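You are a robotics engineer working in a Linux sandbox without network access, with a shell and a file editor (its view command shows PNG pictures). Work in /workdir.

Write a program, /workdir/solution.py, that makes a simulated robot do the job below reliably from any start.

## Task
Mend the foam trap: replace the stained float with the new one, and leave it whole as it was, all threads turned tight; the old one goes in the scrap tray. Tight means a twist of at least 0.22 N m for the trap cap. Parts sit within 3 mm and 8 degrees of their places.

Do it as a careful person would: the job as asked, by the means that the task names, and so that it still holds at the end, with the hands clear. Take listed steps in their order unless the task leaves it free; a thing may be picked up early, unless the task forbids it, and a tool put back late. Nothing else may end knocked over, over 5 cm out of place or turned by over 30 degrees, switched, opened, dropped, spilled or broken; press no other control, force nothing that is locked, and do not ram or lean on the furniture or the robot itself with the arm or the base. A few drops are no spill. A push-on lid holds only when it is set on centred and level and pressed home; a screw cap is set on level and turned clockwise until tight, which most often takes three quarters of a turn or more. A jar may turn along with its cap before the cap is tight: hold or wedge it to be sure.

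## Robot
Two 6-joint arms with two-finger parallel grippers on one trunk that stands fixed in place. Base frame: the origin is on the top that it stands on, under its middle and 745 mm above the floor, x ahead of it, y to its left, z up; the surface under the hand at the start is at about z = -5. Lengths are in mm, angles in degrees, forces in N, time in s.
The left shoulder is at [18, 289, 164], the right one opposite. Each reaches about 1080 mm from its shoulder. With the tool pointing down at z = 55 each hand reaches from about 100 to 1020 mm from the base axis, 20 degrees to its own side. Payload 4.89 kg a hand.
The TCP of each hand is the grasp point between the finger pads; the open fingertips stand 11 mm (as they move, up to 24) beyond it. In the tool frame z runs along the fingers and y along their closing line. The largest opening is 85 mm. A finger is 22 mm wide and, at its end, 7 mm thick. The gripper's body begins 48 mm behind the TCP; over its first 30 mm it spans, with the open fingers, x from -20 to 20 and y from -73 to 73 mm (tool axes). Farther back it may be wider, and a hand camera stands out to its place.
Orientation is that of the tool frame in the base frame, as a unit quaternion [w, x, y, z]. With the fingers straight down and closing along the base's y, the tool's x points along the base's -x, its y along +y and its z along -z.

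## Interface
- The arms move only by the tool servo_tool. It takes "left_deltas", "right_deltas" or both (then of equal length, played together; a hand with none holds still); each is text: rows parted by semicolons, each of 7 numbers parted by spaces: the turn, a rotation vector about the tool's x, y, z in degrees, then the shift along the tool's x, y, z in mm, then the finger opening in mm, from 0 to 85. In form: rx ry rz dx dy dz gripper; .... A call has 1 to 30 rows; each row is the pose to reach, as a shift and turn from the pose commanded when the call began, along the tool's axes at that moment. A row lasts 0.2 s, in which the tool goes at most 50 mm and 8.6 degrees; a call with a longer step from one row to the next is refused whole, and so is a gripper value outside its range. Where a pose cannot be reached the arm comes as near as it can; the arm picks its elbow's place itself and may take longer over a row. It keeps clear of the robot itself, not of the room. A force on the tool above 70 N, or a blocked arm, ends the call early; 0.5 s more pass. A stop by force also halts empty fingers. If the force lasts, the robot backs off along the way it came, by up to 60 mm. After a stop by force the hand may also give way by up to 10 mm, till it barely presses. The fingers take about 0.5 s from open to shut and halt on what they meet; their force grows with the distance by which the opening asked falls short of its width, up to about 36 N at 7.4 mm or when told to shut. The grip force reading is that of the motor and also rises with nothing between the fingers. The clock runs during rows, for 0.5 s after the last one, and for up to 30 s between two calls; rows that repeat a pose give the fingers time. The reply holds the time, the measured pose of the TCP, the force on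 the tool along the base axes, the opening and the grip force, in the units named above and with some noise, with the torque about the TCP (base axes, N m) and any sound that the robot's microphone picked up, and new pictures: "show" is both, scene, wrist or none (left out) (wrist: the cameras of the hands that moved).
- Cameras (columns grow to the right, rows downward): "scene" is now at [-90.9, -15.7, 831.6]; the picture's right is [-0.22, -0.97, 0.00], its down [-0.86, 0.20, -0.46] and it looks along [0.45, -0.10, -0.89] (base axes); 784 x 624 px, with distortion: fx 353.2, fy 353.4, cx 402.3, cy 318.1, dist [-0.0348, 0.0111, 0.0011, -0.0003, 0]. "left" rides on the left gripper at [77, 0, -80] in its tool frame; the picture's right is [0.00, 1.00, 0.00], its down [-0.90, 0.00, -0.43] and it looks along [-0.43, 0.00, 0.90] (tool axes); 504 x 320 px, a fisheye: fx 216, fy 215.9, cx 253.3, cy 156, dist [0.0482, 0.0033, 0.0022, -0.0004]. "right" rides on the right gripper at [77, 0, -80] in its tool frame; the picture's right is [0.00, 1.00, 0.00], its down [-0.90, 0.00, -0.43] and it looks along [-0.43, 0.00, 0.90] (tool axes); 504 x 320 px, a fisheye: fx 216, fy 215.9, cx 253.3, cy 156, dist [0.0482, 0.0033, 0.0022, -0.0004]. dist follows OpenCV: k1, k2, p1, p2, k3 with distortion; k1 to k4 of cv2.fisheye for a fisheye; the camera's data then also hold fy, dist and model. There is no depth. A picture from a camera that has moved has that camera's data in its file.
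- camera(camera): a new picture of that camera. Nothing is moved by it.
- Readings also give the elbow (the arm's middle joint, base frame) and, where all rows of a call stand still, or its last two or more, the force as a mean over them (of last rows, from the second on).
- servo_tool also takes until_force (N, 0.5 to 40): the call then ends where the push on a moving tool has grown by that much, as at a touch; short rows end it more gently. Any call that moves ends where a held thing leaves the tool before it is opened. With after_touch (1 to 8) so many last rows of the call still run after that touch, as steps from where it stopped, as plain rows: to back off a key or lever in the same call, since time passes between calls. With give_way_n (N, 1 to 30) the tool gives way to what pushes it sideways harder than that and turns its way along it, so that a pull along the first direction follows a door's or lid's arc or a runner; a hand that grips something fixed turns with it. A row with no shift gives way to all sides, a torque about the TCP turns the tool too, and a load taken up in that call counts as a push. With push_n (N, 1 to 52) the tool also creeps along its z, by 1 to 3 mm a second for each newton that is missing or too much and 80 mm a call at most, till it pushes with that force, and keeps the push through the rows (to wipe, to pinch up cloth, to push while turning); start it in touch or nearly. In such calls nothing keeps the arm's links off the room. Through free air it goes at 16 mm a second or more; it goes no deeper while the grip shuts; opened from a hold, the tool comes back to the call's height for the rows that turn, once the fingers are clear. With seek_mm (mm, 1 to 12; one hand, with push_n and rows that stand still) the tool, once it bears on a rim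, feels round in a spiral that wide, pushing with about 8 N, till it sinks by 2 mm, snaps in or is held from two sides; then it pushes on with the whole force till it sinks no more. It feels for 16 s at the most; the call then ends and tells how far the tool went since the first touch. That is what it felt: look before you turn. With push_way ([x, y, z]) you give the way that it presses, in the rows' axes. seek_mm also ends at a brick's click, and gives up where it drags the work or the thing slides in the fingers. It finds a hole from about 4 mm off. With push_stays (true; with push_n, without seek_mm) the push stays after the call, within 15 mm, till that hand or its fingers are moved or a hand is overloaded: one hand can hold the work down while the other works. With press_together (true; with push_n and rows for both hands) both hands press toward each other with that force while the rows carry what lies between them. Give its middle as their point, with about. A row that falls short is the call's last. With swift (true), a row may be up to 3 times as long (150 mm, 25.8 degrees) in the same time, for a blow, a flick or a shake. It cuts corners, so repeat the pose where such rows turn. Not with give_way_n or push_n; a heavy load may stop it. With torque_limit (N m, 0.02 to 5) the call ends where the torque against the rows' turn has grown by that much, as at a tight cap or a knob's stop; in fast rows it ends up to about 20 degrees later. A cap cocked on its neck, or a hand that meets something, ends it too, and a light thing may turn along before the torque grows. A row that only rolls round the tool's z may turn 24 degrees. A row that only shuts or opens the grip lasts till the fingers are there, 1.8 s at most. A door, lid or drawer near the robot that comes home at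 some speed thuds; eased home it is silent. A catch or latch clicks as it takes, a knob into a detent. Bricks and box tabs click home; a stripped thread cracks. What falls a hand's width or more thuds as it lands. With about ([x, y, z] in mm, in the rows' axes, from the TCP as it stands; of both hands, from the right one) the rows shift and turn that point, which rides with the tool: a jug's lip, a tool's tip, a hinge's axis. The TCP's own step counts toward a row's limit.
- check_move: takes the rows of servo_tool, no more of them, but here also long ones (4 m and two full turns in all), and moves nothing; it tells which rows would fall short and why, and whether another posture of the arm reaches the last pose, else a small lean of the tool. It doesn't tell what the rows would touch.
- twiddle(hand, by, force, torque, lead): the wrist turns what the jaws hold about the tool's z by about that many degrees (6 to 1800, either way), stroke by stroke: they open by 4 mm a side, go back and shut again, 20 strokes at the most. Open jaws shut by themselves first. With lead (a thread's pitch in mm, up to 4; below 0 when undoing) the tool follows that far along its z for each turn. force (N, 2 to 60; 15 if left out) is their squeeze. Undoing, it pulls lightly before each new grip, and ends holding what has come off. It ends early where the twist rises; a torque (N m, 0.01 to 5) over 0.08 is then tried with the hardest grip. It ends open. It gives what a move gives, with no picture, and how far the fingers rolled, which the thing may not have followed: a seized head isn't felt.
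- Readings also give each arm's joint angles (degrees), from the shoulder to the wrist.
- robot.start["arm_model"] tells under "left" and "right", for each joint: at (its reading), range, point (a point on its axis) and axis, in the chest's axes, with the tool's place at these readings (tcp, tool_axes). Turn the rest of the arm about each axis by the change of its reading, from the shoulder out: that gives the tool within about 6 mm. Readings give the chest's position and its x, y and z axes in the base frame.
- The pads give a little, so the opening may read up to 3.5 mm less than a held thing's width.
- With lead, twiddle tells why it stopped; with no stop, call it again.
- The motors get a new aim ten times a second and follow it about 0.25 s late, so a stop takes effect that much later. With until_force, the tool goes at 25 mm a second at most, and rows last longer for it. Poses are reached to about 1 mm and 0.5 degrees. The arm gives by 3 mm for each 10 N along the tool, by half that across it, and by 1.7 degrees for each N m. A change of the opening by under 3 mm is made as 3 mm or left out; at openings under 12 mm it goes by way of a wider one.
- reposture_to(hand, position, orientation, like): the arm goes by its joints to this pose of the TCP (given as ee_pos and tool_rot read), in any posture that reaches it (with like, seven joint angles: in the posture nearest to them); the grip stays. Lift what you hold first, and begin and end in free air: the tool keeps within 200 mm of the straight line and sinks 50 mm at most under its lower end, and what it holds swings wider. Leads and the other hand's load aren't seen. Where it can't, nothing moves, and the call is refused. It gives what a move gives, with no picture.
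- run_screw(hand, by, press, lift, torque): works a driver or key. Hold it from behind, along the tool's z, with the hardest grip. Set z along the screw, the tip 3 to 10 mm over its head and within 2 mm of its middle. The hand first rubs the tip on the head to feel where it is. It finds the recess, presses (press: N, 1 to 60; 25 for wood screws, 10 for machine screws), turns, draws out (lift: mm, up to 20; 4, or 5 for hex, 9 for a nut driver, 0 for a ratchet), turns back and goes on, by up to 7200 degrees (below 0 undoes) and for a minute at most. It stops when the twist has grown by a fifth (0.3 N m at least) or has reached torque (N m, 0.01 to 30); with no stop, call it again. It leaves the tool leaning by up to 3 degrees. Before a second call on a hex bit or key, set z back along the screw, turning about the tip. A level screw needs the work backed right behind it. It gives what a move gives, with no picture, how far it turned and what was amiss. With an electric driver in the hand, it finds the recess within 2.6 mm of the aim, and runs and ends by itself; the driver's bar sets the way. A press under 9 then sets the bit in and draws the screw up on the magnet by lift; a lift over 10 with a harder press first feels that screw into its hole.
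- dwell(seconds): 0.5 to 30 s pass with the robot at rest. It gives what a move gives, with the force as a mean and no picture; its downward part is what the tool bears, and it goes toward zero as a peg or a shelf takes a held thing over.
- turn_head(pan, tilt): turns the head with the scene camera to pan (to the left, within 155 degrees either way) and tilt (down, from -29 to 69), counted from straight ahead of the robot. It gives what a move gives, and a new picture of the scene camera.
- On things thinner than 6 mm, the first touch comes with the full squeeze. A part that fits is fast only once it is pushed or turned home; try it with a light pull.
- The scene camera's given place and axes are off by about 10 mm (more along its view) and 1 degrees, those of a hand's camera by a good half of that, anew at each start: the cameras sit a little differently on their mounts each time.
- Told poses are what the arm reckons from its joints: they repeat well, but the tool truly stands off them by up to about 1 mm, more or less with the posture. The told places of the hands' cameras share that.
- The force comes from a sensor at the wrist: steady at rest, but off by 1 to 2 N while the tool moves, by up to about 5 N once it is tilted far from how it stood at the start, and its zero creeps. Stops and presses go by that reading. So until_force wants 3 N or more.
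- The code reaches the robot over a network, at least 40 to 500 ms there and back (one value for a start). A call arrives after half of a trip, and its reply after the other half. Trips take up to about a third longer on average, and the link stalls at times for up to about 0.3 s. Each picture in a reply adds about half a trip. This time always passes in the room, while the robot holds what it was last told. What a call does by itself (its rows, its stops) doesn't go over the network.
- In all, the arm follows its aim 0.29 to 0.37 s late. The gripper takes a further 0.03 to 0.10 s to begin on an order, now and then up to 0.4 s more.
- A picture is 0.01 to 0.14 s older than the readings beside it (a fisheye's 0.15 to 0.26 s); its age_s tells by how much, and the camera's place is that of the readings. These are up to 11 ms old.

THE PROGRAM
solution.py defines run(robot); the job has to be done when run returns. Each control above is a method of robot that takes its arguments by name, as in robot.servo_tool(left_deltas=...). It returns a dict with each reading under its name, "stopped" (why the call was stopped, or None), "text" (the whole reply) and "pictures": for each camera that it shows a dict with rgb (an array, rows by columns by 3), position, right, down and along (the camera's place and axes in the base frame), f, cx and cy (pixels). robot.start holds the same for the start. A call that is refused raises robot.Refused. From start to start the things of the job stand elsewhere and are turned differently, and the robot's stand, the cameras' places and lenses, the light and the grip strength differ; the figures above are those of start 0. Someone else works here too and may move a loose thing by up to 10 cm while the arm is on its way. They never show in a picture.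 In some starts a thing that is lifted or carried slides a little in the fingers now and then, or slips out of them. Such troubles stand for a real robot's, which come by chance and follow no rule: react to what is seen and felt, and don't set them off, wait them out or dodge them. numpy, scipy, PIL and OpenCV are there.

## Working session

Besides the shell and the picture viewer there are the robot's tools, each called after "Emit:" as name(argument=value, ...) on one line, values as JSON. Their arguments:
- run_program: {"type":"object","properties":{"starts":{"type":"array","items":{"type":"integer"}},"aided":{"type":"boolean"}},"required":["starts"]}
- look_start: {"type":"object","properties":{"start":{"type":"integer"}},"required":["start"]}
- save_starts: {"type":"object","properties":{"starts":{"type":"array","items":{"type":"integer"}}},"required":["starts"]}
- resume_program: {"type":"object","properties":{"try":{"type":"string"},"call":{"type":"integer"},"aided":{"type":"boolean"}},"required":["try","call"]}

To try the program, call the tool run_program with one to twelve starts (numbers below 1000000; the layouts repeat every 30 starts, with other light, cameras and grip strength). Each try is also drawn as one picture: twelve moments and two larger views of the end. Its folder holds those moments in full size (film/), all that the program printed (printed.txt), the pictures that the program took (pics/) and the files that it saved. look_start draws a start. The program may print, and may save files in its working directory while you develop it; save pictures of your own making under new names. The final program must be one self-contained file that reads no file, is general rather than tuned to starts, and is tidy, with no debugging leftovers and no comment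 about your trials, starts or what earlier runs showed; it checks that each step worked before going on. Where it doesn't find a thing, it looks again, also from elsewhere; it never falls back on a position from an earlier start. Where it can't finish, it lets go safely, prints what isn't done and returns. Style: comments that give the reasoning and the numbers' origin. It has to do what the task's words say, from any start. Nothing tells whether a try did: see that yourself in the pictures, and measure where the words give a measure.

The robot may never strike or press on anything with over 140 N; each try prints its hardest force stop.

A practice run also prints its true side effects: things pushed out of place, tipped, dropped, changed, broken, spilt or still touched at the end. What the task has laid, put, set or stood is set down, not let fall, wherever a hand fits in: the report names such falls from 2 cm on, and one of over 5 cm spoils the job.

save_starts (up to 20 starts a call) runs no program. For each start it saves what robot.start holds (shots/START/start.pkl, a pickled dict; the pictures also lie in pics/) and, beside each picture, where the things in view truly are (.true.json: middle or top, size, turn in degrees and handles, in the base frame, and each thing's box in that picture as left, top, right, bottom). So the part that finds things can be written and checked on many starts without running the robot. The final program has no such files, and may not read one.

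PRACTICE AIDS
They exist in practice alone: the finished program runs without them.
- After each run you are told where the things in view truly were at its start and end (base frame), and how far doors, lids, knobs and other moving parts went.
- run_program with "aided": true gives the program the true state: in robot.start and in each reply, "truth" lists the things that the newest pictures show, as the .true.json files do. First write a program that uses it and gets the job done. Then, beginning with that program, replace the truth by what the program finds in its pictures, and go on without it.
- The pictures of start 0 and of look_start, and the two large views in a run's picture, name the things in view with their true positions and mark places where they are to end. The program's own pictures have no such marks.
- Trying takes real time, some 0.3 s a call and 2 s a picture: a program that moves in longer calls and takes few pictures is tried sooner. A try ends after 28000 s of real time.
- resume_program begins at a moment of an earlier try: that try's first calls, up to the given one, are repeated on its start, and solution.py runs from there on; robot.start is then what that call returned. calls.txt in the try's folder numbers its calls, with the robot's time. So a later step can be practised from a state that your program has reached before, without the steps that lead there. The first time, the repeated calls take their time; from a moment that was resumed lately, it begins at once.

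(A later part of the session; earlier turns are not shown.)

View /tmp/z.png

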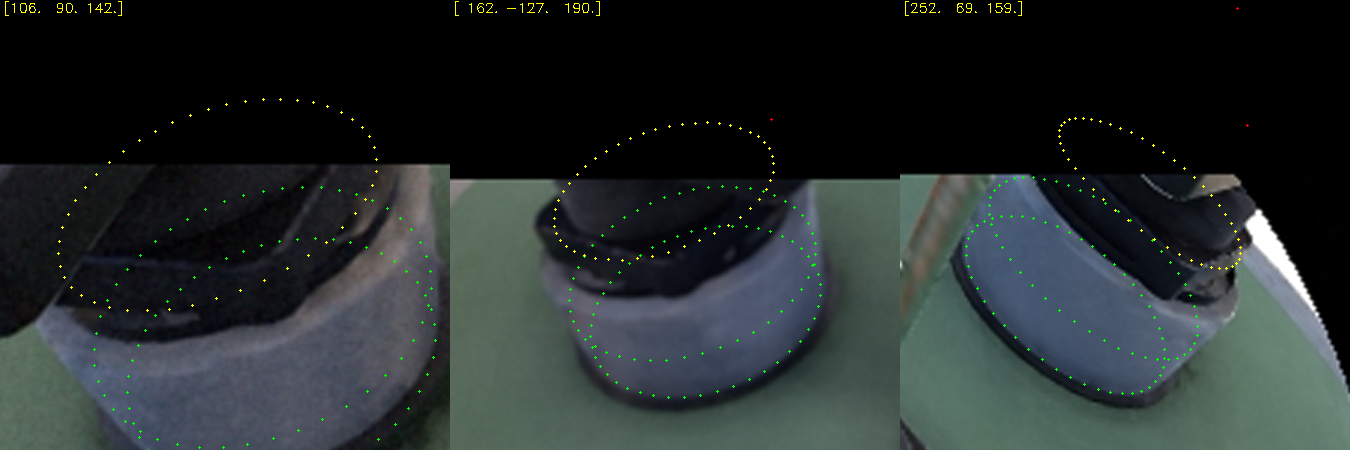

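```bash
cd /workdir && cat dev/build.sh && wc -l dev/p1.py dev/p2.py dev/final_v1.py solution.py && grep -n "MAST" dev/p2.py dev/p1.py && diff <(cat dev/full.py) dev/final_v1.py | head
```

```text
#!/bin/bash
cd /workdir; cat dev/p1.py dev/p2.py > dev/full.py; cp dev/full.py solution.py
[ "$1" = final ] || cat dev/tail.py >> solution.py
python3 -c "import solution"
   509 dev/p1.py
   884 dev/p2.py
  1393 dev/final_v1.py
  1408 solution.py
  4194 total
dev/p2.py:169:MAST = [(0, 0, 0, 0, 62, 60), (8, 0, 66, 26, 4, 118), (-10, 0, 12, 12, 14, 900)]    # foot, bracket, post
dev/p2.py:305:            for x, y, length, width, radius, top in MAST[:2] + ARM_FEET + [(*self.trap[:2], *TRAP[0][2:])]:
dev/p2.py:417:        blocks = MAST + ARM_FEET
```

```bash
cd /workdir && cat dev/p2.py | sed -n 1,520p
```

```text
# ------------------------------------------------------------------------- arms

Pose = namedtuple("Pose", "tcp azimuth tilt")   # see facing()
UPPER_ARM, FOREARM = 424.0, 392.0               # from arm_model


def at_height(pose, z):
    return pose._replace(tcp=np.array([*pose.tcp[:2], z]))


def line(start, end, count):
    """So many poses from one to the other, both included."""
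    return [Pose(at[:3], *at[3:]) for at in np.linspace(np.hstack(start), np.hstack(end), count)]


class Arm:
    """Moves one hand in the base frame, and keeps its latest readings."""

    def __init__(self, robot, side):
        self.robot, self.side = robot, side
        self.foot = np.array(robot.start["arm_model"][side]["point"][0])
        self.shoulder = self.foot + robot.start["chest position"]
        self.read(robot.start)
        self.opening = min(self.width, 85.0)
        # Rows count from the commanded pose, so that is kept track of. Its azimuth is
        # counted on without wrapping, in step with the first and the last joint.
        about = 180 + self.joints[6] + (-self.joints[0] if side == "left" else self.joints[0])
        azimuth = about + (azimuth_of(self.axes[:, 0]) - about + 180) % 360 - 180
        self.aim, self.aim_axes = Pose(self.position, azimuth, 0.0), self.axes

    def read(self, reply):
        self.position = np.array(reply[self.side + "_ee_pos"])
        self.axes = Rotation.from_quat(np.roll(reply[self.side + "_tool_rot"], -1)).as_matrix()
        self.twist = reply[self.side + "_ft_torque"][2]     # what resists a clockwise turn
        self.width = reply[self.side + "_gripper_width"]
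        self.joints = reply[self.side + "_joint angles"]
        return reply["stopped"]

    def deltas(self, poses):
        rows = [np.r_[turn_vector(self.aim_axes.T @ facing(*pose[1:])),
                      (pose.tcp - self.aim.tcp) @ self.aim_axes, self.opening] for pose in poses]
        return {self.side + "_deltas": ";".join(" ".join(f"{value:.3f}" for value in row) for row in rows)}

    def between(self, poses, step, turn_step):
        """Straight ways through these poses, cut into steps."""
        steps = []
        for start, end in zip([self.aim, *poses], poses):
            change = np.hstack(end) - np.hstack(start)
            length = max(np.linalg.norm(change[:3]) / step, np.linalg.norm(change[3:]) / turn_step)
            steps += line(start, end, int(length) + 2)[1:]
        return steps

    def reaches(self, *poses):
        some = poses[::-(len(poses) // 15 + 1)][::-1]   # to stay within a call's 30 rows
        return "fall short" not in self.robot.check_move(**self.deltas(self.between(some, 200, 60)))["text"]

    def roll_limit(self, sign):
        """The farthest azimuth, this way round, to which the hand can roll. Its joint goes to 174 degrees."""
        ends = self.aim.azimuth - self.joints[6] + sign * np.arange(160, 0, -20)
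        return next((end for end in ends if self.reaches(self.aim._replace(azimuth=end))), self.aim.azimuth)

    def move(self, *poses, step=40.0, turn_step=7.5, **stops):
        """Go through the poses and come to rest. Gives the reason if the robot stopped short."""
        rows = self.between(poses, step, turn_step) + [poses[-1]]
        for first in range(0, len(rows), 23):     # 23 rows turn by less than half a turn
            batch = rows[first:first + 23]
            stopped = self.read(self.robot.servo_tool(**self.deltas(batch), **stops))
            if not stopped and np.linalg.norm(self.position - batch[-1].tcp) > 8:
                stopped = "the arm fell short"
            if stopped:
                self.stop_on(self.between(batch, 0.1, 0.5), stopped)
                return stopped
            self.aim, self.aim_axes = batch[-1], facing(*batch[-1][1:])
        return None

    def stop_on(self, way, reason):
        """After a stop the commanded pose is the point of the way that the tool got to, or the measured one."""
        turned = Rotation.from_matrix([self.axes.T @ facing(*pose[1:]) for pose in way]).magnitude()
        gaps = np.linalg.norm([pose.tcp - self.position for pose in way], axis=1)
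        nearest = way[np.argmin(np.hypot(gaps, np.degrees(turned)))]
        if "on the row's line" in reason:
            self.aim, self.aim_axes = nearest, facing(*nearest[1:])
        else:
            self.aim, self.aim_axes = nearest._replace(tcp=self.position), self.axes

    def feel(self, z, force, step=2.0):
        """Go straight up or down to height z, until something resists with `force`.

        A stop comes 0.3 s late, which adds 5 N for each millimetre of `step`.
        """
        return self.move(at_height(self.aim, z), step=step, until_force=force)

    def settle(self, pose):
        """Come to a pose in free air. A move may land half a millimetre off; then half of the miss is made up."""
        for _ in range(4):
            self.move(pose, step=10.0)
            miss, skew = self.position - pose.tcp, turn_vector(self.axes @ self.aim_axes.T)
            if np.linalg.norm(miss[:2]) < 0.45 and abs(miss[2]) < 1 and np.linalg.norm(skew) < 0.4:
                return
            self.aim = self.aim._replace(tcp=(self.aim.tcp + self.position) / 2)
            self.aim_axes = turn(skew / 2) @ self.aim_axes

    def fingers(self, opening):
        self.opening = opening
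        self.read(self.robot.servo_tool(**{self.side + "_deltas": ";".join([f"0 0 0 0 0 0 {opening:.1f}"] * 3)}))

    def wrist(self, pose):
        """For the left arm: the middles of its two housings before the hand's, and its last joint's angle.

        They lie 242 behind the TCP, 100 across, and 127 to the side (from arm_model).
        """
        axes = facing(*pose[1:])
        knuckle = pose.tcp - 242 * axes[:, 2]
        offset = np.degrees(np.arcsin(min(1.0, 134 / apart(knuckle, self.foot))))
        sideways = heading(azimuth_of(knuckle - self.foot) + offset + 90)
        back = np.cross(sideways, axes[:, 2])
        back /= np.linalg.norm(back)
        return knuckle + 100 * back, knuckle + 100 * back + 127 * sideways, azimuth_of(back @ axes)

    def elbow(self, wrist):
        """Where the elbow, which is up, lies for this end of the forearm."""
        span = wrist - self.shoulder
        length = np.linalg.norm(span)
        rise = np.degrees(np.arccos(min(1.0, (length**2 + UPPER_ARM**2 - FOREARM**2) / (2 * length * UPPER_ARM))))
        return self.shoulder + turn(rise * heading(azimuth_of(span) - 90)) @ span * UPPER_ARM / length

    def roll(self, pose):
        """The last joint's angle at a pose, counted on beyond half a turn."""
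        about = self.wrist(Pose(pose.tcp, 130.0, 0.0))[2] + pose.azimuth - 130
        return about + (self.wrist(pose)[2] - about + 180) % 360 - 180

    def is_at_ease(self, pose):
        """False near the last joint's limit or at full stretch, from where the arm could hardly go on."""
        stretch = np.linalg.norm(self.wrist(pose)[1] - self.shoulder)
        return abs(self.roll(pose)) < 165 and stretch < UPPER_ARM + FOREARM - 25

    def balls(self, pose, opening):
        """Balls (x, y, z, radius) that cover the fingers, the gripper, its camera, the wrist and the forearm."""
        half, tip = opening / 2, fingertip(opening)
        balls = [(0, 0, -105, 40), (0, 0, -145, 44), (0, 0, -190, 50), (0, 0, -242, 64),
                 (77, 0, -88, 25), (50, 0, -110, 25)]
        for side in (-1, 1):
            balls += [(x, side * (half + 4), z, 6.5) for x in (-6, 6) for z in (tip - 5, tip - 16, -8)]
            balls += [(0, side * (half + 14), -24, 16), (0, side * (half + 16), -42, 20), (0, side * 42, -66, 26)]
        balls = np.array(balls, float)
        balls[:, :3] = pose.tcp + balls[:, :3] @ facing(*pose[1:]).T
        outer, inner, _ = self.wrist(pose)
        forearm = np.linspace([*self.elbow(inner), 46], [*inner, 46], 9)
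        return np.vstack([balls, [*outer, 66], [*inner, 66], forearm])

    def finger_hulls(self):
        """The corners of the pads and of their links, as the hand's camera sees them."""
        half, tip = self.width / 2, fingertip(self.width)
        pad = [(x, y, z) for x in (-12, 12) for y in (half - 0.7, half + 9) for z in (tip + 1.5, -22)]
        link = [(x, y, z) for x in (-20, 20)
                for y, z in ((half, -22), (half + 28, -18), (half + 45, -55), (half / 3, -60))]
        return [self.position + (np.array(corners) * [1, side, 1]) @ self.axes.T
                for corners in (pad, link) for side in (-1, 1)]


# ---------------------------------------------------------------------- the job

AZIMUTHS = np.arange(-60.0, 346.0, 15.0)    # all that the last joint allows anywhere on the bench
GRIP_DEPTH = 10.0   # a part's grip point lies this far beyond the TCP, in the pads' outer half

# Obstacles are upright blocks: x, y, half length in x and in y, a radius added all round, and the top.
MAST = [(0, 0, 0, 0, 62, 60), (8, 0, 66, 26, 4, 118), (-10, 0, 12, 12, 14, 900)]    # foot, bracket, post
ARM_FEET = [(60, 420, 100, 100, 2, 15), (60, -420, 100, 100, 2, 15), (60, -420, 0, 0, 90, 260)]
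# The trap stands square to the bench within 7 degrees, which the radii allow for.
TRAP = [(0, 0, 28, 28, 7, TUBE_SEAT), (0, 0, 0, 48, 14, 32), (0, 0, 0, 0, 4, ROD_TOP)]  # body, hose tails, rod
PLATE = (105.0, 165.0)  # the steel plate under it, with the same allowance

# Where to try a part that stands on a rim. The cap, the closest fit, goes on within about 1.2 mm.
HOPS = [np.zeros(3)] + [radius * heading(azimuth) for radius, step in ((1.6, 60), (3.2, 36))
                        for azimuth in range(0, 360, step)]


class Job:
    def __init__(self, robot):
        self.robot = robot
        self.arm = Arm(robot, "left")
        self.cap, self.tube = Cap("cap"), Tube("tube")
        self.old, self.new = Float("stained float", True), Float("new float", False)
        self.parts = (self.cap, self.tube, self.old, self.new)
        self.mount_error = np.zeros(6)
        self.table = -5.0       # as told, until it is measured
        self.trap = self.tray = self.leaflet = self.overview = None
        self.held = None        # the part in the fingers,
        self.hold = None        # its place in the tool's frame,
        self.square = False     # and whether that is known well enough to put it on the trap

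    def steps(self):
        return [("finding the trap, the tray and the new float", self.survey),
                ("taking the cap off", lambda: self.bring(self.cap, self.lay_aside, self.is_aside)),
                ("taking the tube off", lambda: self.bring(self.tube, self.lay_aside, self.is_aside)),
                ("scrapping the stained float", lambda: self.bring(self.old, self.lay_in_tray, self.is_in_tray)),
                ("putting the new float on the rod", lambda: self.bring(self.new, self.mount, self.is_seated)),
                ("putting the tube back", lambda: self.bring(self.tube, self.mount, self.is_seated)),
                ("screwing the cap on tight", self.close_trap),
                ("making sure that the stained float is still in the tray", self.check_tray)]

    def bring(self, part, put, is_done):
        """Take a part, put it, and look where it has got to; again, until that is where it belongs."""
        for _ in range(8):
            try:
                self.pick(part)
                self.lift()
                put()
                may_stay = True
            except Retake as reason:
                print(f"The {part.name} {reason}.")
                may_stay = put == self.lay_aside    # what has fallen into its final place may sit askew
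            self.find(part)
            if may_stay and is_done(part):
                return
        raise Trouble(f"the {part.name} doesn't come to its place")

    def check_tray(self):
        self.find(self.old)
        if not self.is_in_tray(self.old):
            self.bring(self.old, self.lay_in_tray, self.is_in_tray)

    def is_aside(self, part):
        return part.stands() and apart(part.middle(), self.trap) > 90 and not self.is_in_tray(part)

    def is_in_tray(self, part):
        return bool(self.tray) and np.abs((part.middle() - self.tray.foot) @ self.tray.axes)[:2].max() < TRAY[1] / 2

    def is_seated(self, part):
        """The cap rests 4.5 mm high on the start of its thread; a part on a rim stands 9 mm high or more."""
        return part.mounted and apart(part.place.foot, self.trap) < 4 \
            and abs(part.place.foot[2] - self.table - part.seat) < 7

    # ------------------------------------------------------------------ looking

    def look(self):
        picture = self.robot.camera(camera="left")["pictures"]["left"]
        view = View(picture, self.mount_error, self.leaflet)
        for hull in self.arm.finger_hulls():
            view.hide(hull)
        return view

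    def look_from(self, poses):
        """Pictures from those of these poses that the hand can take."""
        for pose in poses:
            if self.arm.is_at_ease(pose) and self.clearance(pose, self.arm.width) > 8 and (way := self.way_to(pose)):
                self.go(way)
                yield self.look()

    def look_at(self, spot, height, ahead=0.0):
        """Pictures of a spot from one side after another, with the TCP so far ahead of it, toward the camera."""
        first = self.arm.aim.azimuth
        azimuths = first + (90 if first < 130 else -90) * np.array([0, 1, 2, -1])
        over = np.array([*spot[:2], self.table + height])
        return self.look_from(Pose(over + ahead * heading(azimuth), azimuth, tilt)
                              for tilt in (0.0, 35.0) for azimuth in azimuths)

    def look_round(self):
        """Pictures from above the leaflet's top, which together show the whole bench from several sides."""
        stations = ((260, 60, 120), (300, -120, 180), (220, -140, 60), (330, 190, 180), (240, 170, 60),
                    (440, 380, 120), (420, 80, 40), (420, -260, 200), (150, -200, 200), (160, 130, 180))
        return self.look_from(Pose(np.array([x, y, self.table + 300]), azimuth, 10.0) for x, y, azimuth in stations)

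    def note_loose_things(self, view):
        """Someone may move things, so each picture brings up to date what it shows standing. Gives those parts."""
        if self.held:
            view.hide(self.held.hull(self.carried()))
        self.tray = find_tray(view, self.table) or self.tray
        seen = []
        for part in self.parts:
            if part is not self.held and not part.mounted:
                place = find_standing(view, part, self.table)
                if place:
                    part.place = place
                    seen.append(part)
                    if self.is_in_tray(part):
                        part.place = find_standing(view, part, self.table + TRAY_FLOOR) or place
        return seen

    def find(self, part):
        """Look for a part where it was last, and then everywhere. It may have fallen over."""
        nearby = ()
        if part.place:
            if apart(part.middle(), self.trap) < 60 and (self.inspect(part) or part.mounted):
                return
            nearby = islice(self.look_at(part.middle(), 170), 2)
        tried = []
        for view in chain(nearby, self.look_round()):
            if part in self.note_loose_things(view):
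                return
            for spot in part.patches(self.without_lookalikes(view, part), self.table):
                if len(tried) < 8 and all(apart(spot, other) > 25 for other in tried):
                    tried.append(spot)
                    if self.examine(part, np.array([*spot[:2], self.table])):
                        return
        raise Trouble(f"the {part.name} is nowhere in sight")

    def without_lookalikes(self, view, part):
        """The trap's plate shines as palely as the tube; its body and the robot's feet are as dark as the cap."""
        if part is self.tube:
            view.hide(self.trap + box(*PLATE, 0, 10))
        if part is self.cap:
            for x, y, length, width, radius, top in MAST[:2] + ARM_FEET + [(*self.trap[:2], *TRAP[0][2:])]:
                view.hide([x, y, self.table] + box(2 * (length + radius), 2 * (width + radius), 0, top))
        return view

    def examine(self, part, spot):
        """Make out from three sides how a part stands or lies near this spot. False if it isn't there."""
        views = []
        # From 35 degrees off the vertical; from straight above, a lying float shows no long side.
        for view in islice(self.look_at(spot, 135, ahead=50), 3):
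            if part in self.note_loose_things(view):
                return True
            views.append(self.without_lookalikes(view, part))
        place = find_fallen(views, part, spot) if views else None
        part.place = place or part.place
        return place is not None

    def inspect(self, part):
        """Find a part on the trap, at whatever height, by crossing the rays to its top. False if it isn't there."""
        rays = []
        for view in islice(self.look_at(self.trap, 200), 4):
            place = find_standing(view, part, self.table + part.seat + 3, near=self.trap)
            if place:
                rays.append((view.eye, part.point(part.height, place)))
            if len(rays) == 2:
                top, miss = crossing(rays)
                foot = top - part.height * UP
                if miss < 3 and TUBE_SEAT - 12 < foot[2] - self.table < ROD_TOP + 5:
                    if apart(foot, self.trap) < 2:
                        foot[:2] = self.trap[:2]
                    part.place, part.mounted = upright(foot), True
                    return True
                del rays[0]
        return False

    # ---------------------------------------------------------------- surveying

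    def survey(self):
        self.clear_the_view()
        self.overview = View(self.robot.turn_head(pan=0, tilt=62)["pictures"]["scene"])
        self.leaflet = self.overview.leaflet = find_leaflet(self.overview, self.table)
        self.measure_trap(self.find_trap())

        # The scene camera is off by a centimetre or two; the button shows which way.
        for button in self.cap.guesses(self.overview, self.table + CAP_SEAT):
            self.overview.eye = self.overview.eye + (self.trap - button) * [1, 1, 0]
            self.leaflet = find_leaflet(self.overview, self.table)

        if not self.tray:
            self.find_tray(self.look_round())
        if not self.new.place:
            self.find(self.new)

    def clear_the_view(self):
        """Raise both hands, and swing them out of the scene camera's view of the bench.

        The right arm stays so: to the back and stretched, with its shoulder and elbow far from the tray.
        """
        left, right = self.arm, Arm(self.robot, "right")
        ways = {left: [Pose(left.foot + [330.0, 170.0, 430.0], 180.0, 0.0)],
                right: [Pose(right.foot + turn(swing * UP) @ [520.0, 138.0, 430.0], 180 + swing, 0.0)
                        for swing in np.linspace(min(right.joints[0], 0.0), -135, 5)]}
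        for arm, way in ways.items():
            stopped = arm.move(at_height(arm.aim, 430.0), *way, step=48.0)
            if stopped:
                raise Trouble(f"the {arm.side} arm can't get out of the way: {stopped}")

    def find_trap(self):
        """Roughly where the cap's button is."""
        for view in chain([self.overview], self.look_round()):
            for button in self.cap.guesses(view, self.table + CAP_SEAT):
                return button
        raise Trouble("the trap is nowhere in sight")

    def find_tray(self, views):
        before = self.tray
        for view in views:
            self.note_loose_things(view)
            if self.tray is not before:
                return
        raise Trouble("the tray is nowhere in sight")

    def measure_trap(self, button):
        """Look at the button from all round; that tells both its place and how the camera sits."""
        # Azimuth, tilt, and the TCP from the button: toward the camera, sideways, up. Far and
        # sideways views tell the camera's turn, opposite ones its shift, tilted ones the height.
        stations = ((120, 0, 0, 0, 135), (120, 0, 0, 90, 80), (120, 0, 0, -90, 80), (120, 0, -75, 0, 60),
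                    (210, 0, 0, 0, 35), (150, 30, 0, 0, 40), (120, 0, 0, 0, 35), (90, -15, 0, 0, 40),
                    (60, 30, 0, 0, 40), (30, 0, 0, 0, 35))
        self.place_trap(button)
        views = list(self.look_from(Pose(button + facing(azimuth, 0) @ [ahead, sideways, -above], azimuth, tilt)
                                    for azimuth, tilt, ahead, sideways, above in stations))
        sightings = [(view, px) for view in views if (px := find_button(view, button[2])) is not None]
        if len(sightings) < 6:
            raise Trouble("the cap's button was seen too seldom to calibrate the camera")
        self.mount_error, button, scatter = calibrate(sightings, button)
        if scatter > 1.0:
            raise Trouble("the pictures of the cap's button don't agree")
        self.place_trap(button)
        for view in views:
            view.remount(self.mount_error)
            self.note_loose_things(view)

    def place_trap(self, button):
        self.trap = button - (CAP_SEAT + BUTTON) * UP
        self.table = self.trap[2]
        for part in (self.cap, self.tube, self.old):
            part.place, part.mounted = upright(self.trap + part.seat * UP), True

    # ----------------------------------------------------------------- planning

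    def obstacles(self, but=()):
        """All that stands on the bench, save the leaflet."""
        blocks = MAST + ARM_FEET
        if self.trap is not None and "trap" not in but:
            blocks += [(*self.trap[:2], *block[2:]) for block in TRAP]
        if self.tray and "tray" not in but:
            quarters = self.tray.foot + box(54, 54, 0) @ self.tray.axes.T
            blocks += [(x, y, 0, 0, 34, TRAY[2]) for x, y, _ in quarters]
        for part in self.parts:
            if part.place and part is not self.held and part not in but and not (part.mounted and "trap" in but):
                top = part.hull()[:, 2].max() - self.table
                blocks += [(*part.point(h)[:2], 0, 0, part.radius, top) for h in np.linspace(0, part.height, 3)]
        return np.array(blocks)

    def gaps(self, balls, but=()):
        """How far each ball is from the nearest obstacle."""
        blocks = self.obstacles(but)
        beyond = np.maximum(np.abs(balls[:, None, :2] - blocks[:, :2]) - blocks[:, 2:4], 0)
        beside = np.linalg.norm(beyond, axis=2) - blocks[:, 4]
        above = balls[:, 2:3] - self.table - blocks[:, 5]
        gaps = np.where((beside > 0) & (above > 0), np.hypot(beside, above), np.maximum(beside, above)).min(1)
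        if self.leaflet:
            across, upward, before = leaflet_frame(self.leaflet, balls[:, :3]).T
            outside = np.max([np.abs(across) - LEAFLET_SIZE[0] / 2, upward - LEAFLET_SIZE[1], before], axis=0)
            gaps = np.minimum(gaps, outside - 8)    # its place is known to about 8 mm
        return gaps - balls[:, 3]

    def balls(self, pose, opening, sag=0.0):
        """Balls that cover the hand and what it holds, if that has slid down by `sag`."""
        balls = self.arm.balls(pose, opening)
        if self.held:
            points = np.vstack([self.held.hull(self.hold)[::4], self.hold.foot]) @ facing(*pose[1:]).T
            balls = np.vstack([balls, np.c_[pose.tcp + points - sag * UP, np.zeros(len(points))]])
        return balls

    def clearance(self, pose, opening, but=()):
        """The least gap round the hand, and what it holds, at this pose."""
        balls = self.balls(pose, opening)
        bulky = balls[balls[:, 3] > 10]     # all but these may come down to the table
        return min(self.gaps(balls, but).min(), (bulky[:, 2] - bulky[:, 3]).min() - self.table)

    def way_through(self, *poses):
        """Up, across and down, 12 mm clear of everything."""
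        start, pose = self.arm.aim, poses[-1]
        across = [start] + self.arm.between(poses, 24, 14.5)

        def lowest(point):
            def balls(z):
                return self.balls(at_height(point, z), self.arm.width, SAG - 12)

            # A part is carried low, as it would bounce far after a long fall. The empty
            # hand stays above the tallest loose part, wherever someone may have put that.
            above_all = max(point.tcp[2], self.table + self.tube.height + 35)
            heights = (min(start.tcp[2], pose.tcp[2]) if self.held else above_all) + np.arange(0, 300, 8)
            enough = min(12.0, self.gaps(balls(heights[-1])).min())     # no height clears the mast
            return next(z for z in heights if self.gaps(balls(z)).min() >= enough)

        # Rise a step early and sink a step late, and don't dip between two obstacles.
        z = maximum_filter1d([lowest(point) for point in across], 3)
        z = np.minimum(np.maximum.accumulate(z), np.maximum.accumulate(z[::-1])[::-1])
        return [*map(at_height, across, z), pose]

    def way_to(self, pose):
        """A way that the arm can go, or None: straight, or else round by the open space ahead of the mast."""
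        ahead = [end._replace(tcp=np.maximum(end.tcp, [340, -np.inf, -np.inf])) for end in (self.arm.aim, pose)]
        ways = (self.way_through(*via, pose) for via in ([], ahead))
        return next((way for way in ways if self.arm.reaches(*way)), None)

    def go(self, way):
        if way is None:
            raise Trouble("the arm has no way to go")
        stopped = self.arm.move(*way, step=25.0 if self.held else 40.0)
        self.check_grip()
        if stopped:
            raise Trouble("the arm was stopped on its way: " + stopped)

    def choose(self, groups, opening, but=(), least_room=1.0):
        """Of these groups of poses one that is in reach, or None. Room counts first, up to 6 mm; then the order."""
        ranked = []
        for order, poses in enumerate(groups):
            for pose in poses:
                if self.arm.is_at_ease(pose) and (room := self.clearance(pose, opening, but)) > least_room:
                    effort = 0.03 * abs(self.arm.roll(pose)) + 0.02 * abs(pose.azimuth - self.arm.aim.azimuth)
                    ranked.append(((max(0, (11 - room) // 5), order, effort - min(room, 15)), pose))
        ranked.sort(key=lambda entry: entry[0])
        return next((pose for _, pose in ranked if self.way_to(pose)), None)

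    def grips(self, part):
        """The poses in which a part can be gripped where it is, in groups from best to worst."""
        axis, any_tilt = part.place.axes[:, 2], (0, 15, -15, 30, -30, 55)
        if part.stands():
            point = part.point(part.grip_height)
            others = [tilt for tilt in any_tilt if not part.mounted and tilt not in part.tilts]
            groups = [(AZIMUTHS, tilt) for tilt in (*part.tilts, *others)]
        else:
            # The pads go on its round sides. Tilting from -30 to 60 degrees, or back, then gives
            # it a quarter turn; from the other grips it can only be taken to a better place.
            point, ahead, behind, any_way = part.middle(), AZIMUTHS, AZIMUTHS, AZIMUTHS
            if abs(axis[2]) < 0.5:
                ahead = azimuth_of(axis) + np.arange(-360, 541, 180 if part.symmetric else 360)
                behind = ahead + 180
                # A float is as long as it is wide, so its ends will do too.
                any_way = azimuth_of(axis) + np.arange(-360, 541, 90 if isinstance(part, Float) else 180)
            groups = [(ahead, -30), (behind, 58)] + [(any_way, tilt) for tilt in any_tilt]
        # A tilted finger's corner reaches lower, by a millimetre for each 10 degrees.
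        return [[Pose(point + abs(tilt) / 10 * UP - GRIP_DEPTH * facing(azimuth, tilt)[:, 2], azimuth, tilt)
```

```bash
cd /workdir && cat dev/p2.py | sed -n 520,884p
```

```text
        return [[Pose(point + abs(tilt) / 10 * UP - GRIP_DEPTH * facing(azimuth, tilt)[:, 2], azimuth, tilt)
                 for azimuth in azimuths] for azimuths, tilt in groups]

    def resting(self, spot, azimuth):
        """The pose that rests the held part on a spot: upright, or as near as quarter turns and the hand allow."""
        axis = self.hold.axes[:, 2]
        tilt = np.degrees(np.arctan2(axis[0], -axis[2]))
        turns = (0, 180, -180, 90, -90) if self.held.symmetric else (0, 90, -90, 180, -180)
        tilt = next(tilt + by for by in turns if -36 < tilt + by < 64)
        axes = facing(azimuth, tilt)
        under = [*(axes @ self.held.middle(self.hold))[:2], (self.held.hull(self.hold) @ axes.T)[:, 2].min()]
        return Pose(spot - under, azimuth, tilt)

    def free_spots(self):
        """Places on the bare mat to stand a part, best first."""
        grid = bench_grid(15, self.table)
        spots = grid.reshape(-1, 3)
        # Whatever isn't mat in the overview counts too, such as the bench's edge or a leaflet that has fallen.
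        bare = median_filter(self.overview.sample(self.overview.mask["mat"], self.overview.project(grid)), 3) > 0.5
        room = np.minimum(self.gaps(np.c_[spots, np.zeros(len(spots))]), distance_transform_edt(bare, 15).ravel())
        reach = apart(spots, self.arm.foot)
        routes = np.vstack([np.linspace(self.trap, end, 10) for end in (self.tray.foot, self.new.place.foot)])
        # Near the hand and off the floats' routes. Moved by 100 mm, the part should still be clear of the
        # mast and of the bench's back edge, and 280 mm from the arm's foot, as the upright hand needs.
        merit = (2 * np.minimum(room, 90) - 0.2 * apart(spots, self.arm.position)
                 + np.minimum(apart(spots[:, None], routes).min(1), 60)
                 + 0.4 * np.minimum(spots[:, 0], 220) + 0.25 * np.minimum(reach, 380))
        usable = (reach > 290) & (reach < 800) & (room > 45) & (apart(spots, self.trap) > 115)
        return spots[usable][np.argsort(-merit[usable])]

    # ------------------------------------------------------ taking and carrying

    def pick(self, part):
        tried = []
        for _ in range(6):
            if self.reach_for(part, tried) and self.close_on(part):
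                return
            tried.append(self.arm.aim)
            part.mounted = False
            self.find(part)
        raise Trouble(f"the {part.name} could not be gripped")

    def choose_grip(self, part, play, but, tried):
        """A grip, if possible one not yet tried, and the opening to come with.

        In a tight spot the fingers come barely open, and may use up the margins round the obstacles.
        """
        def is_new(pose):
            return all(apart(pose.tcp, other.tcp) > 20 or abs(pose.azimuth - other.azimuth) > 40 for other in tried)

        groups = self.grips(part)
        for width, least_room in ((2 * part.radius + play, 1.0), (2 * part.radius + 10, -10.0)):
            for choice in ([filter(is_new, poses) for poses in groups], groups if tried else []):
                if grip := self.choose(choice, width, but, least_room):
                    return grip, width
        raise Trouble(f"the hand can't get at the {part.name}")

    def reach_for(self, part, tried):
        """Bring the open fingers round a part. False if it isn't where it was thought to be.

        One that stands loose is measured from above, and again between the fingers.
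        """
        sure = self.is_seated(part) if part.mounted else part.stands()
        but = (part, "trap" if part.mounted else "tray" if self.is_in_tray(part) else None)
        grip, opening = self.choose_grip(part, 20 if sure else 30, but, tried)
        self.square = sure and grip.tilt in part.tilts
        least_room = min(self.clearance(grip, opening, but), 3) - 4
        offset = grip.tcp - part.place.foot
        hover = 35 + max(part.hull()[:, 2].max(), self.table + (ROD_TOP if part.mounted else self.tube.height))

        def aimed():
            return grip._replace(tcp=part.place.foot + offset)

        def is_there():
            if part.mounted or not sure:
                return True
            view = self.look()
            self.note_loose_things(view)
            part.place, support = fit(view, part, part.place, LEVEL)
            return (support > 0.4 and apart(aimed().tcp, grip.tcp) < 6
                    and self.clearance(aimed(), opening, but) > least_room)

        self.arm.opening = max(opening, self.arm.opening)
        self.go(self.way_to(at_height(grip, hover)))
        if not is_there():
            return False
        self.arm.opening = opening
        self.arm.settle(at_height(aimed(), hover))
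        if self.arm.feel(aimed().tcp[2], 6, step=5.0) or not is_there():
            return False
        self.arm.settle(aimed())
        return True

    def close_on(self, part):
        """Shut the fingers, and note how the part sits in them. False if they don't meet it."""
        opening = self.arm.opening
        self.arm.fingers(0.0)
        # The pads give, so the opening may read up to 3.5 mm less than the part's width.
        if not -4.5 < self.arm.width - 2 * part.radius < 2.5:
            self.arm.fingers(opening)
            return False
        # Shutting has drawn it to the middle between them.
        foot = (part.place.foot - self.arm.position) @ self.arm.axes * [1, 0, 1]
        self.held, self.hold = part, Place(foot, self.arm.axes.T @ part.place.axes)
        return True

    def carried(self):
        """The held part's place in the base frame."""
        return Place(self.arm.position + self.arm.axes @ self.hold.foot, self.arm.axes @ self.hold.axes)

    def foot_height(self):
        return self.held.hull(self.carried())[:, 2].min() - self.table

    def feel_to(self, height, force, step=2.0):
        """Feel down (or up) until the held part's foot is this high above the table."""
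        self.check_grip()
        stopped = self.arm.feel(self.arm.aim.tcp[2] + height - self.foot_height(), force, step)
        self.check_grip()
        return stopped

    def lift(self):
        """Draw the held part straight up off the rod, or off the table."""
        part, floor = self.held, self.foot_height()
        if part.mounted:
            if part is self.cap:
                self.unscrew()
            self.draw_off()
            self.check_hold()
        else:
            self.feel_to(floor + SAG, 30, step=5.0)
            if self.check_hold() > 8 and self.set_down(floor):
                raise Retake("has slid too far in the fingers")

    def draw_off(self):
        # The tube may sit tight on its seal; 40 N is the most that a push fit takes.
        if all(self.feel_to(ROD_TOP + SAG, force, step=5.0) for force in (20, 40)):
            raise Trouble(f"the {self.held.name} is stuck")
        self.held.mounted = False

    def check_grip(self):
        part = self.held
        if part and self.arm.width < 2 * part.radius - 8:
            part.place, part.mounted = upright([*part.middle(self.carried())[:2], self.table]), False
            self.held = None
            self.arm.fingers(85.0)      # they may have shut on the rod
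            raise Retake("has slipped out of the fingers")

    def check_hold(self):
        """Look whether the held part has slid, and reckon with it if so. Gives how far."""
        part, start, view = self.held, self.carried(), self.look()
        # One picture tells no depth: the upright hand's shows a slide downward, the tilted one's a slide aside.
        ways, downs = LEVEL, [0]
        if abs(self.arm.aim.tilt) < 10:
            ways, downs = np.array([UP, self.arm.axes[:, 1]]), range(-12, 30, 3)
        place, support = max((fit(view, part, start._replace(foot=start.foot - down * UP), ways) for down in downs),
                             key=lambda result: result[1])
        slide = (place.foot - start.foot) @ self.arm.axes * [1, 0, 1]
        if not self.square or support < 0.45 or np.linalg.norm(slide) < 1.5:    # the fit is good to about 1 mm
            slide = np.zeros(3)
        self.hold = self.hold._replace(foot=self.hold.foot + slide)
        self.note_loose_things(view)
        return np.linalg.norm(slide)

    def release(self):
        part, place = self.held, self.carried()
        part.place, self.held = place, None
        if part.stands() or (part.symmetric and place.axes[2, 2] < -0.9):
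            part.place = upright(part.middle() - part.height / 2 * UP)
        self.arm.fingers(2 * part.radius + 16)

    # ------------------------------------------------------------------ putting

    def hover_over(self, spot, above, but=()):
        """Bring the held part over a spot where it is to rest. False if the hand can't work there."""
        pose = self.choose([[self.resting(spot, azimuth) for azimuth in AZIMUTHS]], 2 * self.held.radius + 16, but)
        if pose:
            self.go(self.way_to(self.resting(spot + above * UP, pose.azimuth)))
        return pose is not None

    def land(self, height, force):
        """Lower the held part until it meets something. True if that is at this height."""
        slack = self.held.slack if self.square else SAG
        touched = self.feel_to(height - 15, force)
        if touched and self.foot_height() > height + slack:
            self.check_hold()   # it may have slid on the way down
        return bool(touched) and self.foot_height() < height + slack

    def set_down(self, floor):
        """Let go of the held part once it is felt to rest on a floor this high. False if it isn't."""
        landed = self.land(floor, 4)
        if landed:
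            self.release()
        return landed

    def lay_aside(self):
        tried = []
        for _ in range(12):
            spot = next((s for s in self.free_spots() if all(apart(s, other) > 40 for other in tried)), None)
            if spot is None:
                break
            tried.append(spot)
            if self.hover_over(spot, SAG + self.new.height):
                self.arm.settle(self.arm.aim)
                self.check_hold()
                room = self.clearance(self.resting(spot, self.arm.aim.azimuth), 2 * self.held.radius + 16)
                if room > 0 and self.set_down(0.0):
                    return
        raise Trouble(f"there is no free place for the {self.held.name}")

    def lay_in_tray(self):
        for _ in range(4):
            floor = self.tray.foot + TRAY_FLOOR * UP
            # The float has 30 mm of play each way, the open fingers 15.
            spots = [floor] + [floor + 12 * heading(azimuth) for azimuth in (45, 135, 225, 315)]
            if not any(self.hover_over(spot, TRAY[2] + SAG, ("tray",)) for spot in spots):
                raise Trouble("the hand can't get at the tray")
            self.arm.settle(self.arm.aim)
            view = self.look()
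            view.hide(self.held.hull(self.carried()))
            if view.share("red", floor + rings((42, 0))) > 0.8 and self.set_down(TRAY_FLOOR):
                return
            # It has been moved. Look from short of it, since from right above the fingers hide too much.
            _, azimuth, tilt = self.arm.aim
            short = [Pose(floor + 140 * UP - 95 * heading(azimuth + by), azimuth + by, tilt) for by in (0, 45, -45)]
            self.find_tray(chain(self.look_from(short), self.look_round()))
        raise Trouble("the tray doesn't stay in its place")

    def mount(self):
        """Lower the held part down the rod onto its seat; where it stands on a rim instead, try round about."""
        part = self.held
        if not self.square:
            return self.lay_aside()     # to be taken again from there
        rest = part.seat + (TURNS * PITCH if part is self.cap else 0.0)
        if not self.hover_over(self.trap + rest * UP, ROD_TOP + SAG - rest, ("trap",)):
            raise Trouble("the hand can't get at the trap")
        self.check_hold()
        for hop in HOPS:
            self.arm.settle(self.resting(self.trap + hop + self.foot_height() * UP, self.arm.aim.azimuth))
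            if self.land(rest, 7):
                part.mounted = True
                if part is self.tube:
                    self.feel_to(rest - 8, 15, step=1.0)    # home on its seal
                if part is self.cap:
                    self.screw(max(self.arm.aim.azimuth - 90, self.arm.roll_limit(-1)), torque_limit=0.15)
                self.release()
                part.place = upright(self.trap + rest * UP)
                return None
            # Up off whatever guides it: the rod, or for the tube the boss on which the float rests.
            self.feel_to(max(self.foot_height(), FLOAT_SEAT if part is self.tube else ROD_TOP) + 5, 30)
        self.draw_off()
        return self.lay_aside()

    # ------------------------------------------------------------------ threads

    def screw(self, azimuth, **how):
        """Turn the held cap, following its thread, until the hand is at this azimuth."""
        start, axis = self.arm.aim, self.cap.place.foot
        if self.cap.mounted and apart(self.carried().foot, self.trap) < 4:
            axis = self.trap
        by = azimuth - start.azimuth
        poses = [Pose(axis + turn(angle * UP) @ (start.tcp - axis) + angle / 360 * PITCH * UP, start.azimuth + angle, 0)
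                 for angle in np.linspace(0, by, int(abs(by) / 44) + 2)[1:]]
        stopped = self.arm.move(*poses, **how)
        self.check_grip()
        return stopped

    def regrip(self, azimuth):
        """Let go of the cap, which its thread holds, and take it again at this azimuth."""
        self.release()
        self.cap.place.foot[:2] = self.trap[:2]
        self.arm.settle(Pose(self.cap.point(self.cap.grip_height + GRIP_DEPTH), azimuth, 0.0))
        if not self.close_on(self.cap):
            self.cap.mounted = False
            raise Retake("is no longer between the fingers")

    def unscrew(self):
        """Turn the cap anticlockwise, stroke by stroke, until a light pull lifts it."""
        first, last = self.arm.roll_limit(-1), self.arm.roll_limit(1)
        for _ in range(12):
            self.screw(last)
            height = self.arm.aim.tcp[2]
            if not self.feel_to(self.foot_height() + 10, 7, step=1.5):
                return
            self.arm.move(at_height(self.arm.aim, height))
            self.regrip(first)
        raise Trouble("the cap doesn't come off")

    def tighten(self):
        """Turn the cap clockwise until it bears the twist asked for."""
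        self.pick(self.cap)
        first, last = self.arm.roll_limit(1), self.arm.roll_limit(-1)
        # A quarter turn was made on setting it on, and the last quarter goes slowly, as stops come late.
        loose = TURNS * 360 - 180.0
        for _ in range(10):
            zero, start = self.arm.twist, self.arm.aim.azimuth
            if loose > 0:
                # Running free, it takes 0.07 N m at most.
                stopped = self.screw(max(last, start - loose), torque_limit=0.15)
                loose = 0.0 if stopped else loose - (start - last)
            if self.turn_home(last, zero):
                self.release()
                return
            self.regrip(first)
        raise Trouble("the cap doesn't get tight")

    def turn_home(self, last, zero):
        """Turn slowly, as far as the azimuth `last`. True once the cap, at rest, bears more than is asked."""
        wanted = zero + TIGHT + 0.1     # the reading's noise is 0.03 N m
        for _ in range(20):
            if self.arm.aim.azimuth < last + 5:
                break
            # One call at a time, since each counts the twist from its own beginning.
            missing = max(wanted - max(self.arm.twist, zero), 0.1)
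            if self.screw(max(last, self.arm.aim.azimuth - 32), turn_step=1.5, torque_limit=missing):
                # A stop lets the arm spring back. Half a degree winds it up again by 0.3 N m at most.
                for _ in range(10):
                    self.screw(self.arm.aim.azimuth - 0.5)
                    if self.arm.twist > wanted:
                        return True
        return False

    def close_trap(self):
        for _ in range(3):
            self.bring(self.cap, self.mount, self.is_seated)
            try:
                self.tighten()
            except Retake as reason:
                print(f"The cap {reason}.")
                self.find(self.cap)
                continue
            # A cap that has cocked gets tight too, but above its seat.
            self.inspect(self.cap)
            if self.cap.place.foot[2] - self.table < CAP_SEAT + 2.5:
                return
        raise Trouble("the cap doesn't come down on the tube")

    # ---------------------------------------------------------------------- end

    def withdraw(self):
        """Set down whatever is still held, on a free place or else on what is under it; then take the hand clear."""
        with suppress(Trouble, Retake):
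            if self.held and not self.held.mounted:
                self.lay_aside()
        with suppress(Retake):
            if self.held:
                self.feel_to(-15, 5)
                self.release()
        self.arm.move(at_height(self.arm.aim, max(self.arm.aim.tcp[2], self.table + 300)))


def run(robot):
    job = Job(robot)
    steps = job.steps()
    for number, (_, step) in enumerate(steps):
        try:
            step()
        except Exception as reason:     # whatever it is, the hand has to let go safely
            print(f"Stopped: {reason}. Not done: " + "; ".join(name for name, _ in steps[number:]) + ".")
            break
    else:
        print("The trap is whole and tight with the new float in it; the stained one is in the tray.")
    try:
        job.withdraw()
    except robot.Refused as reason:
        print(f"The hand could not be taken clear: {reason}")
```

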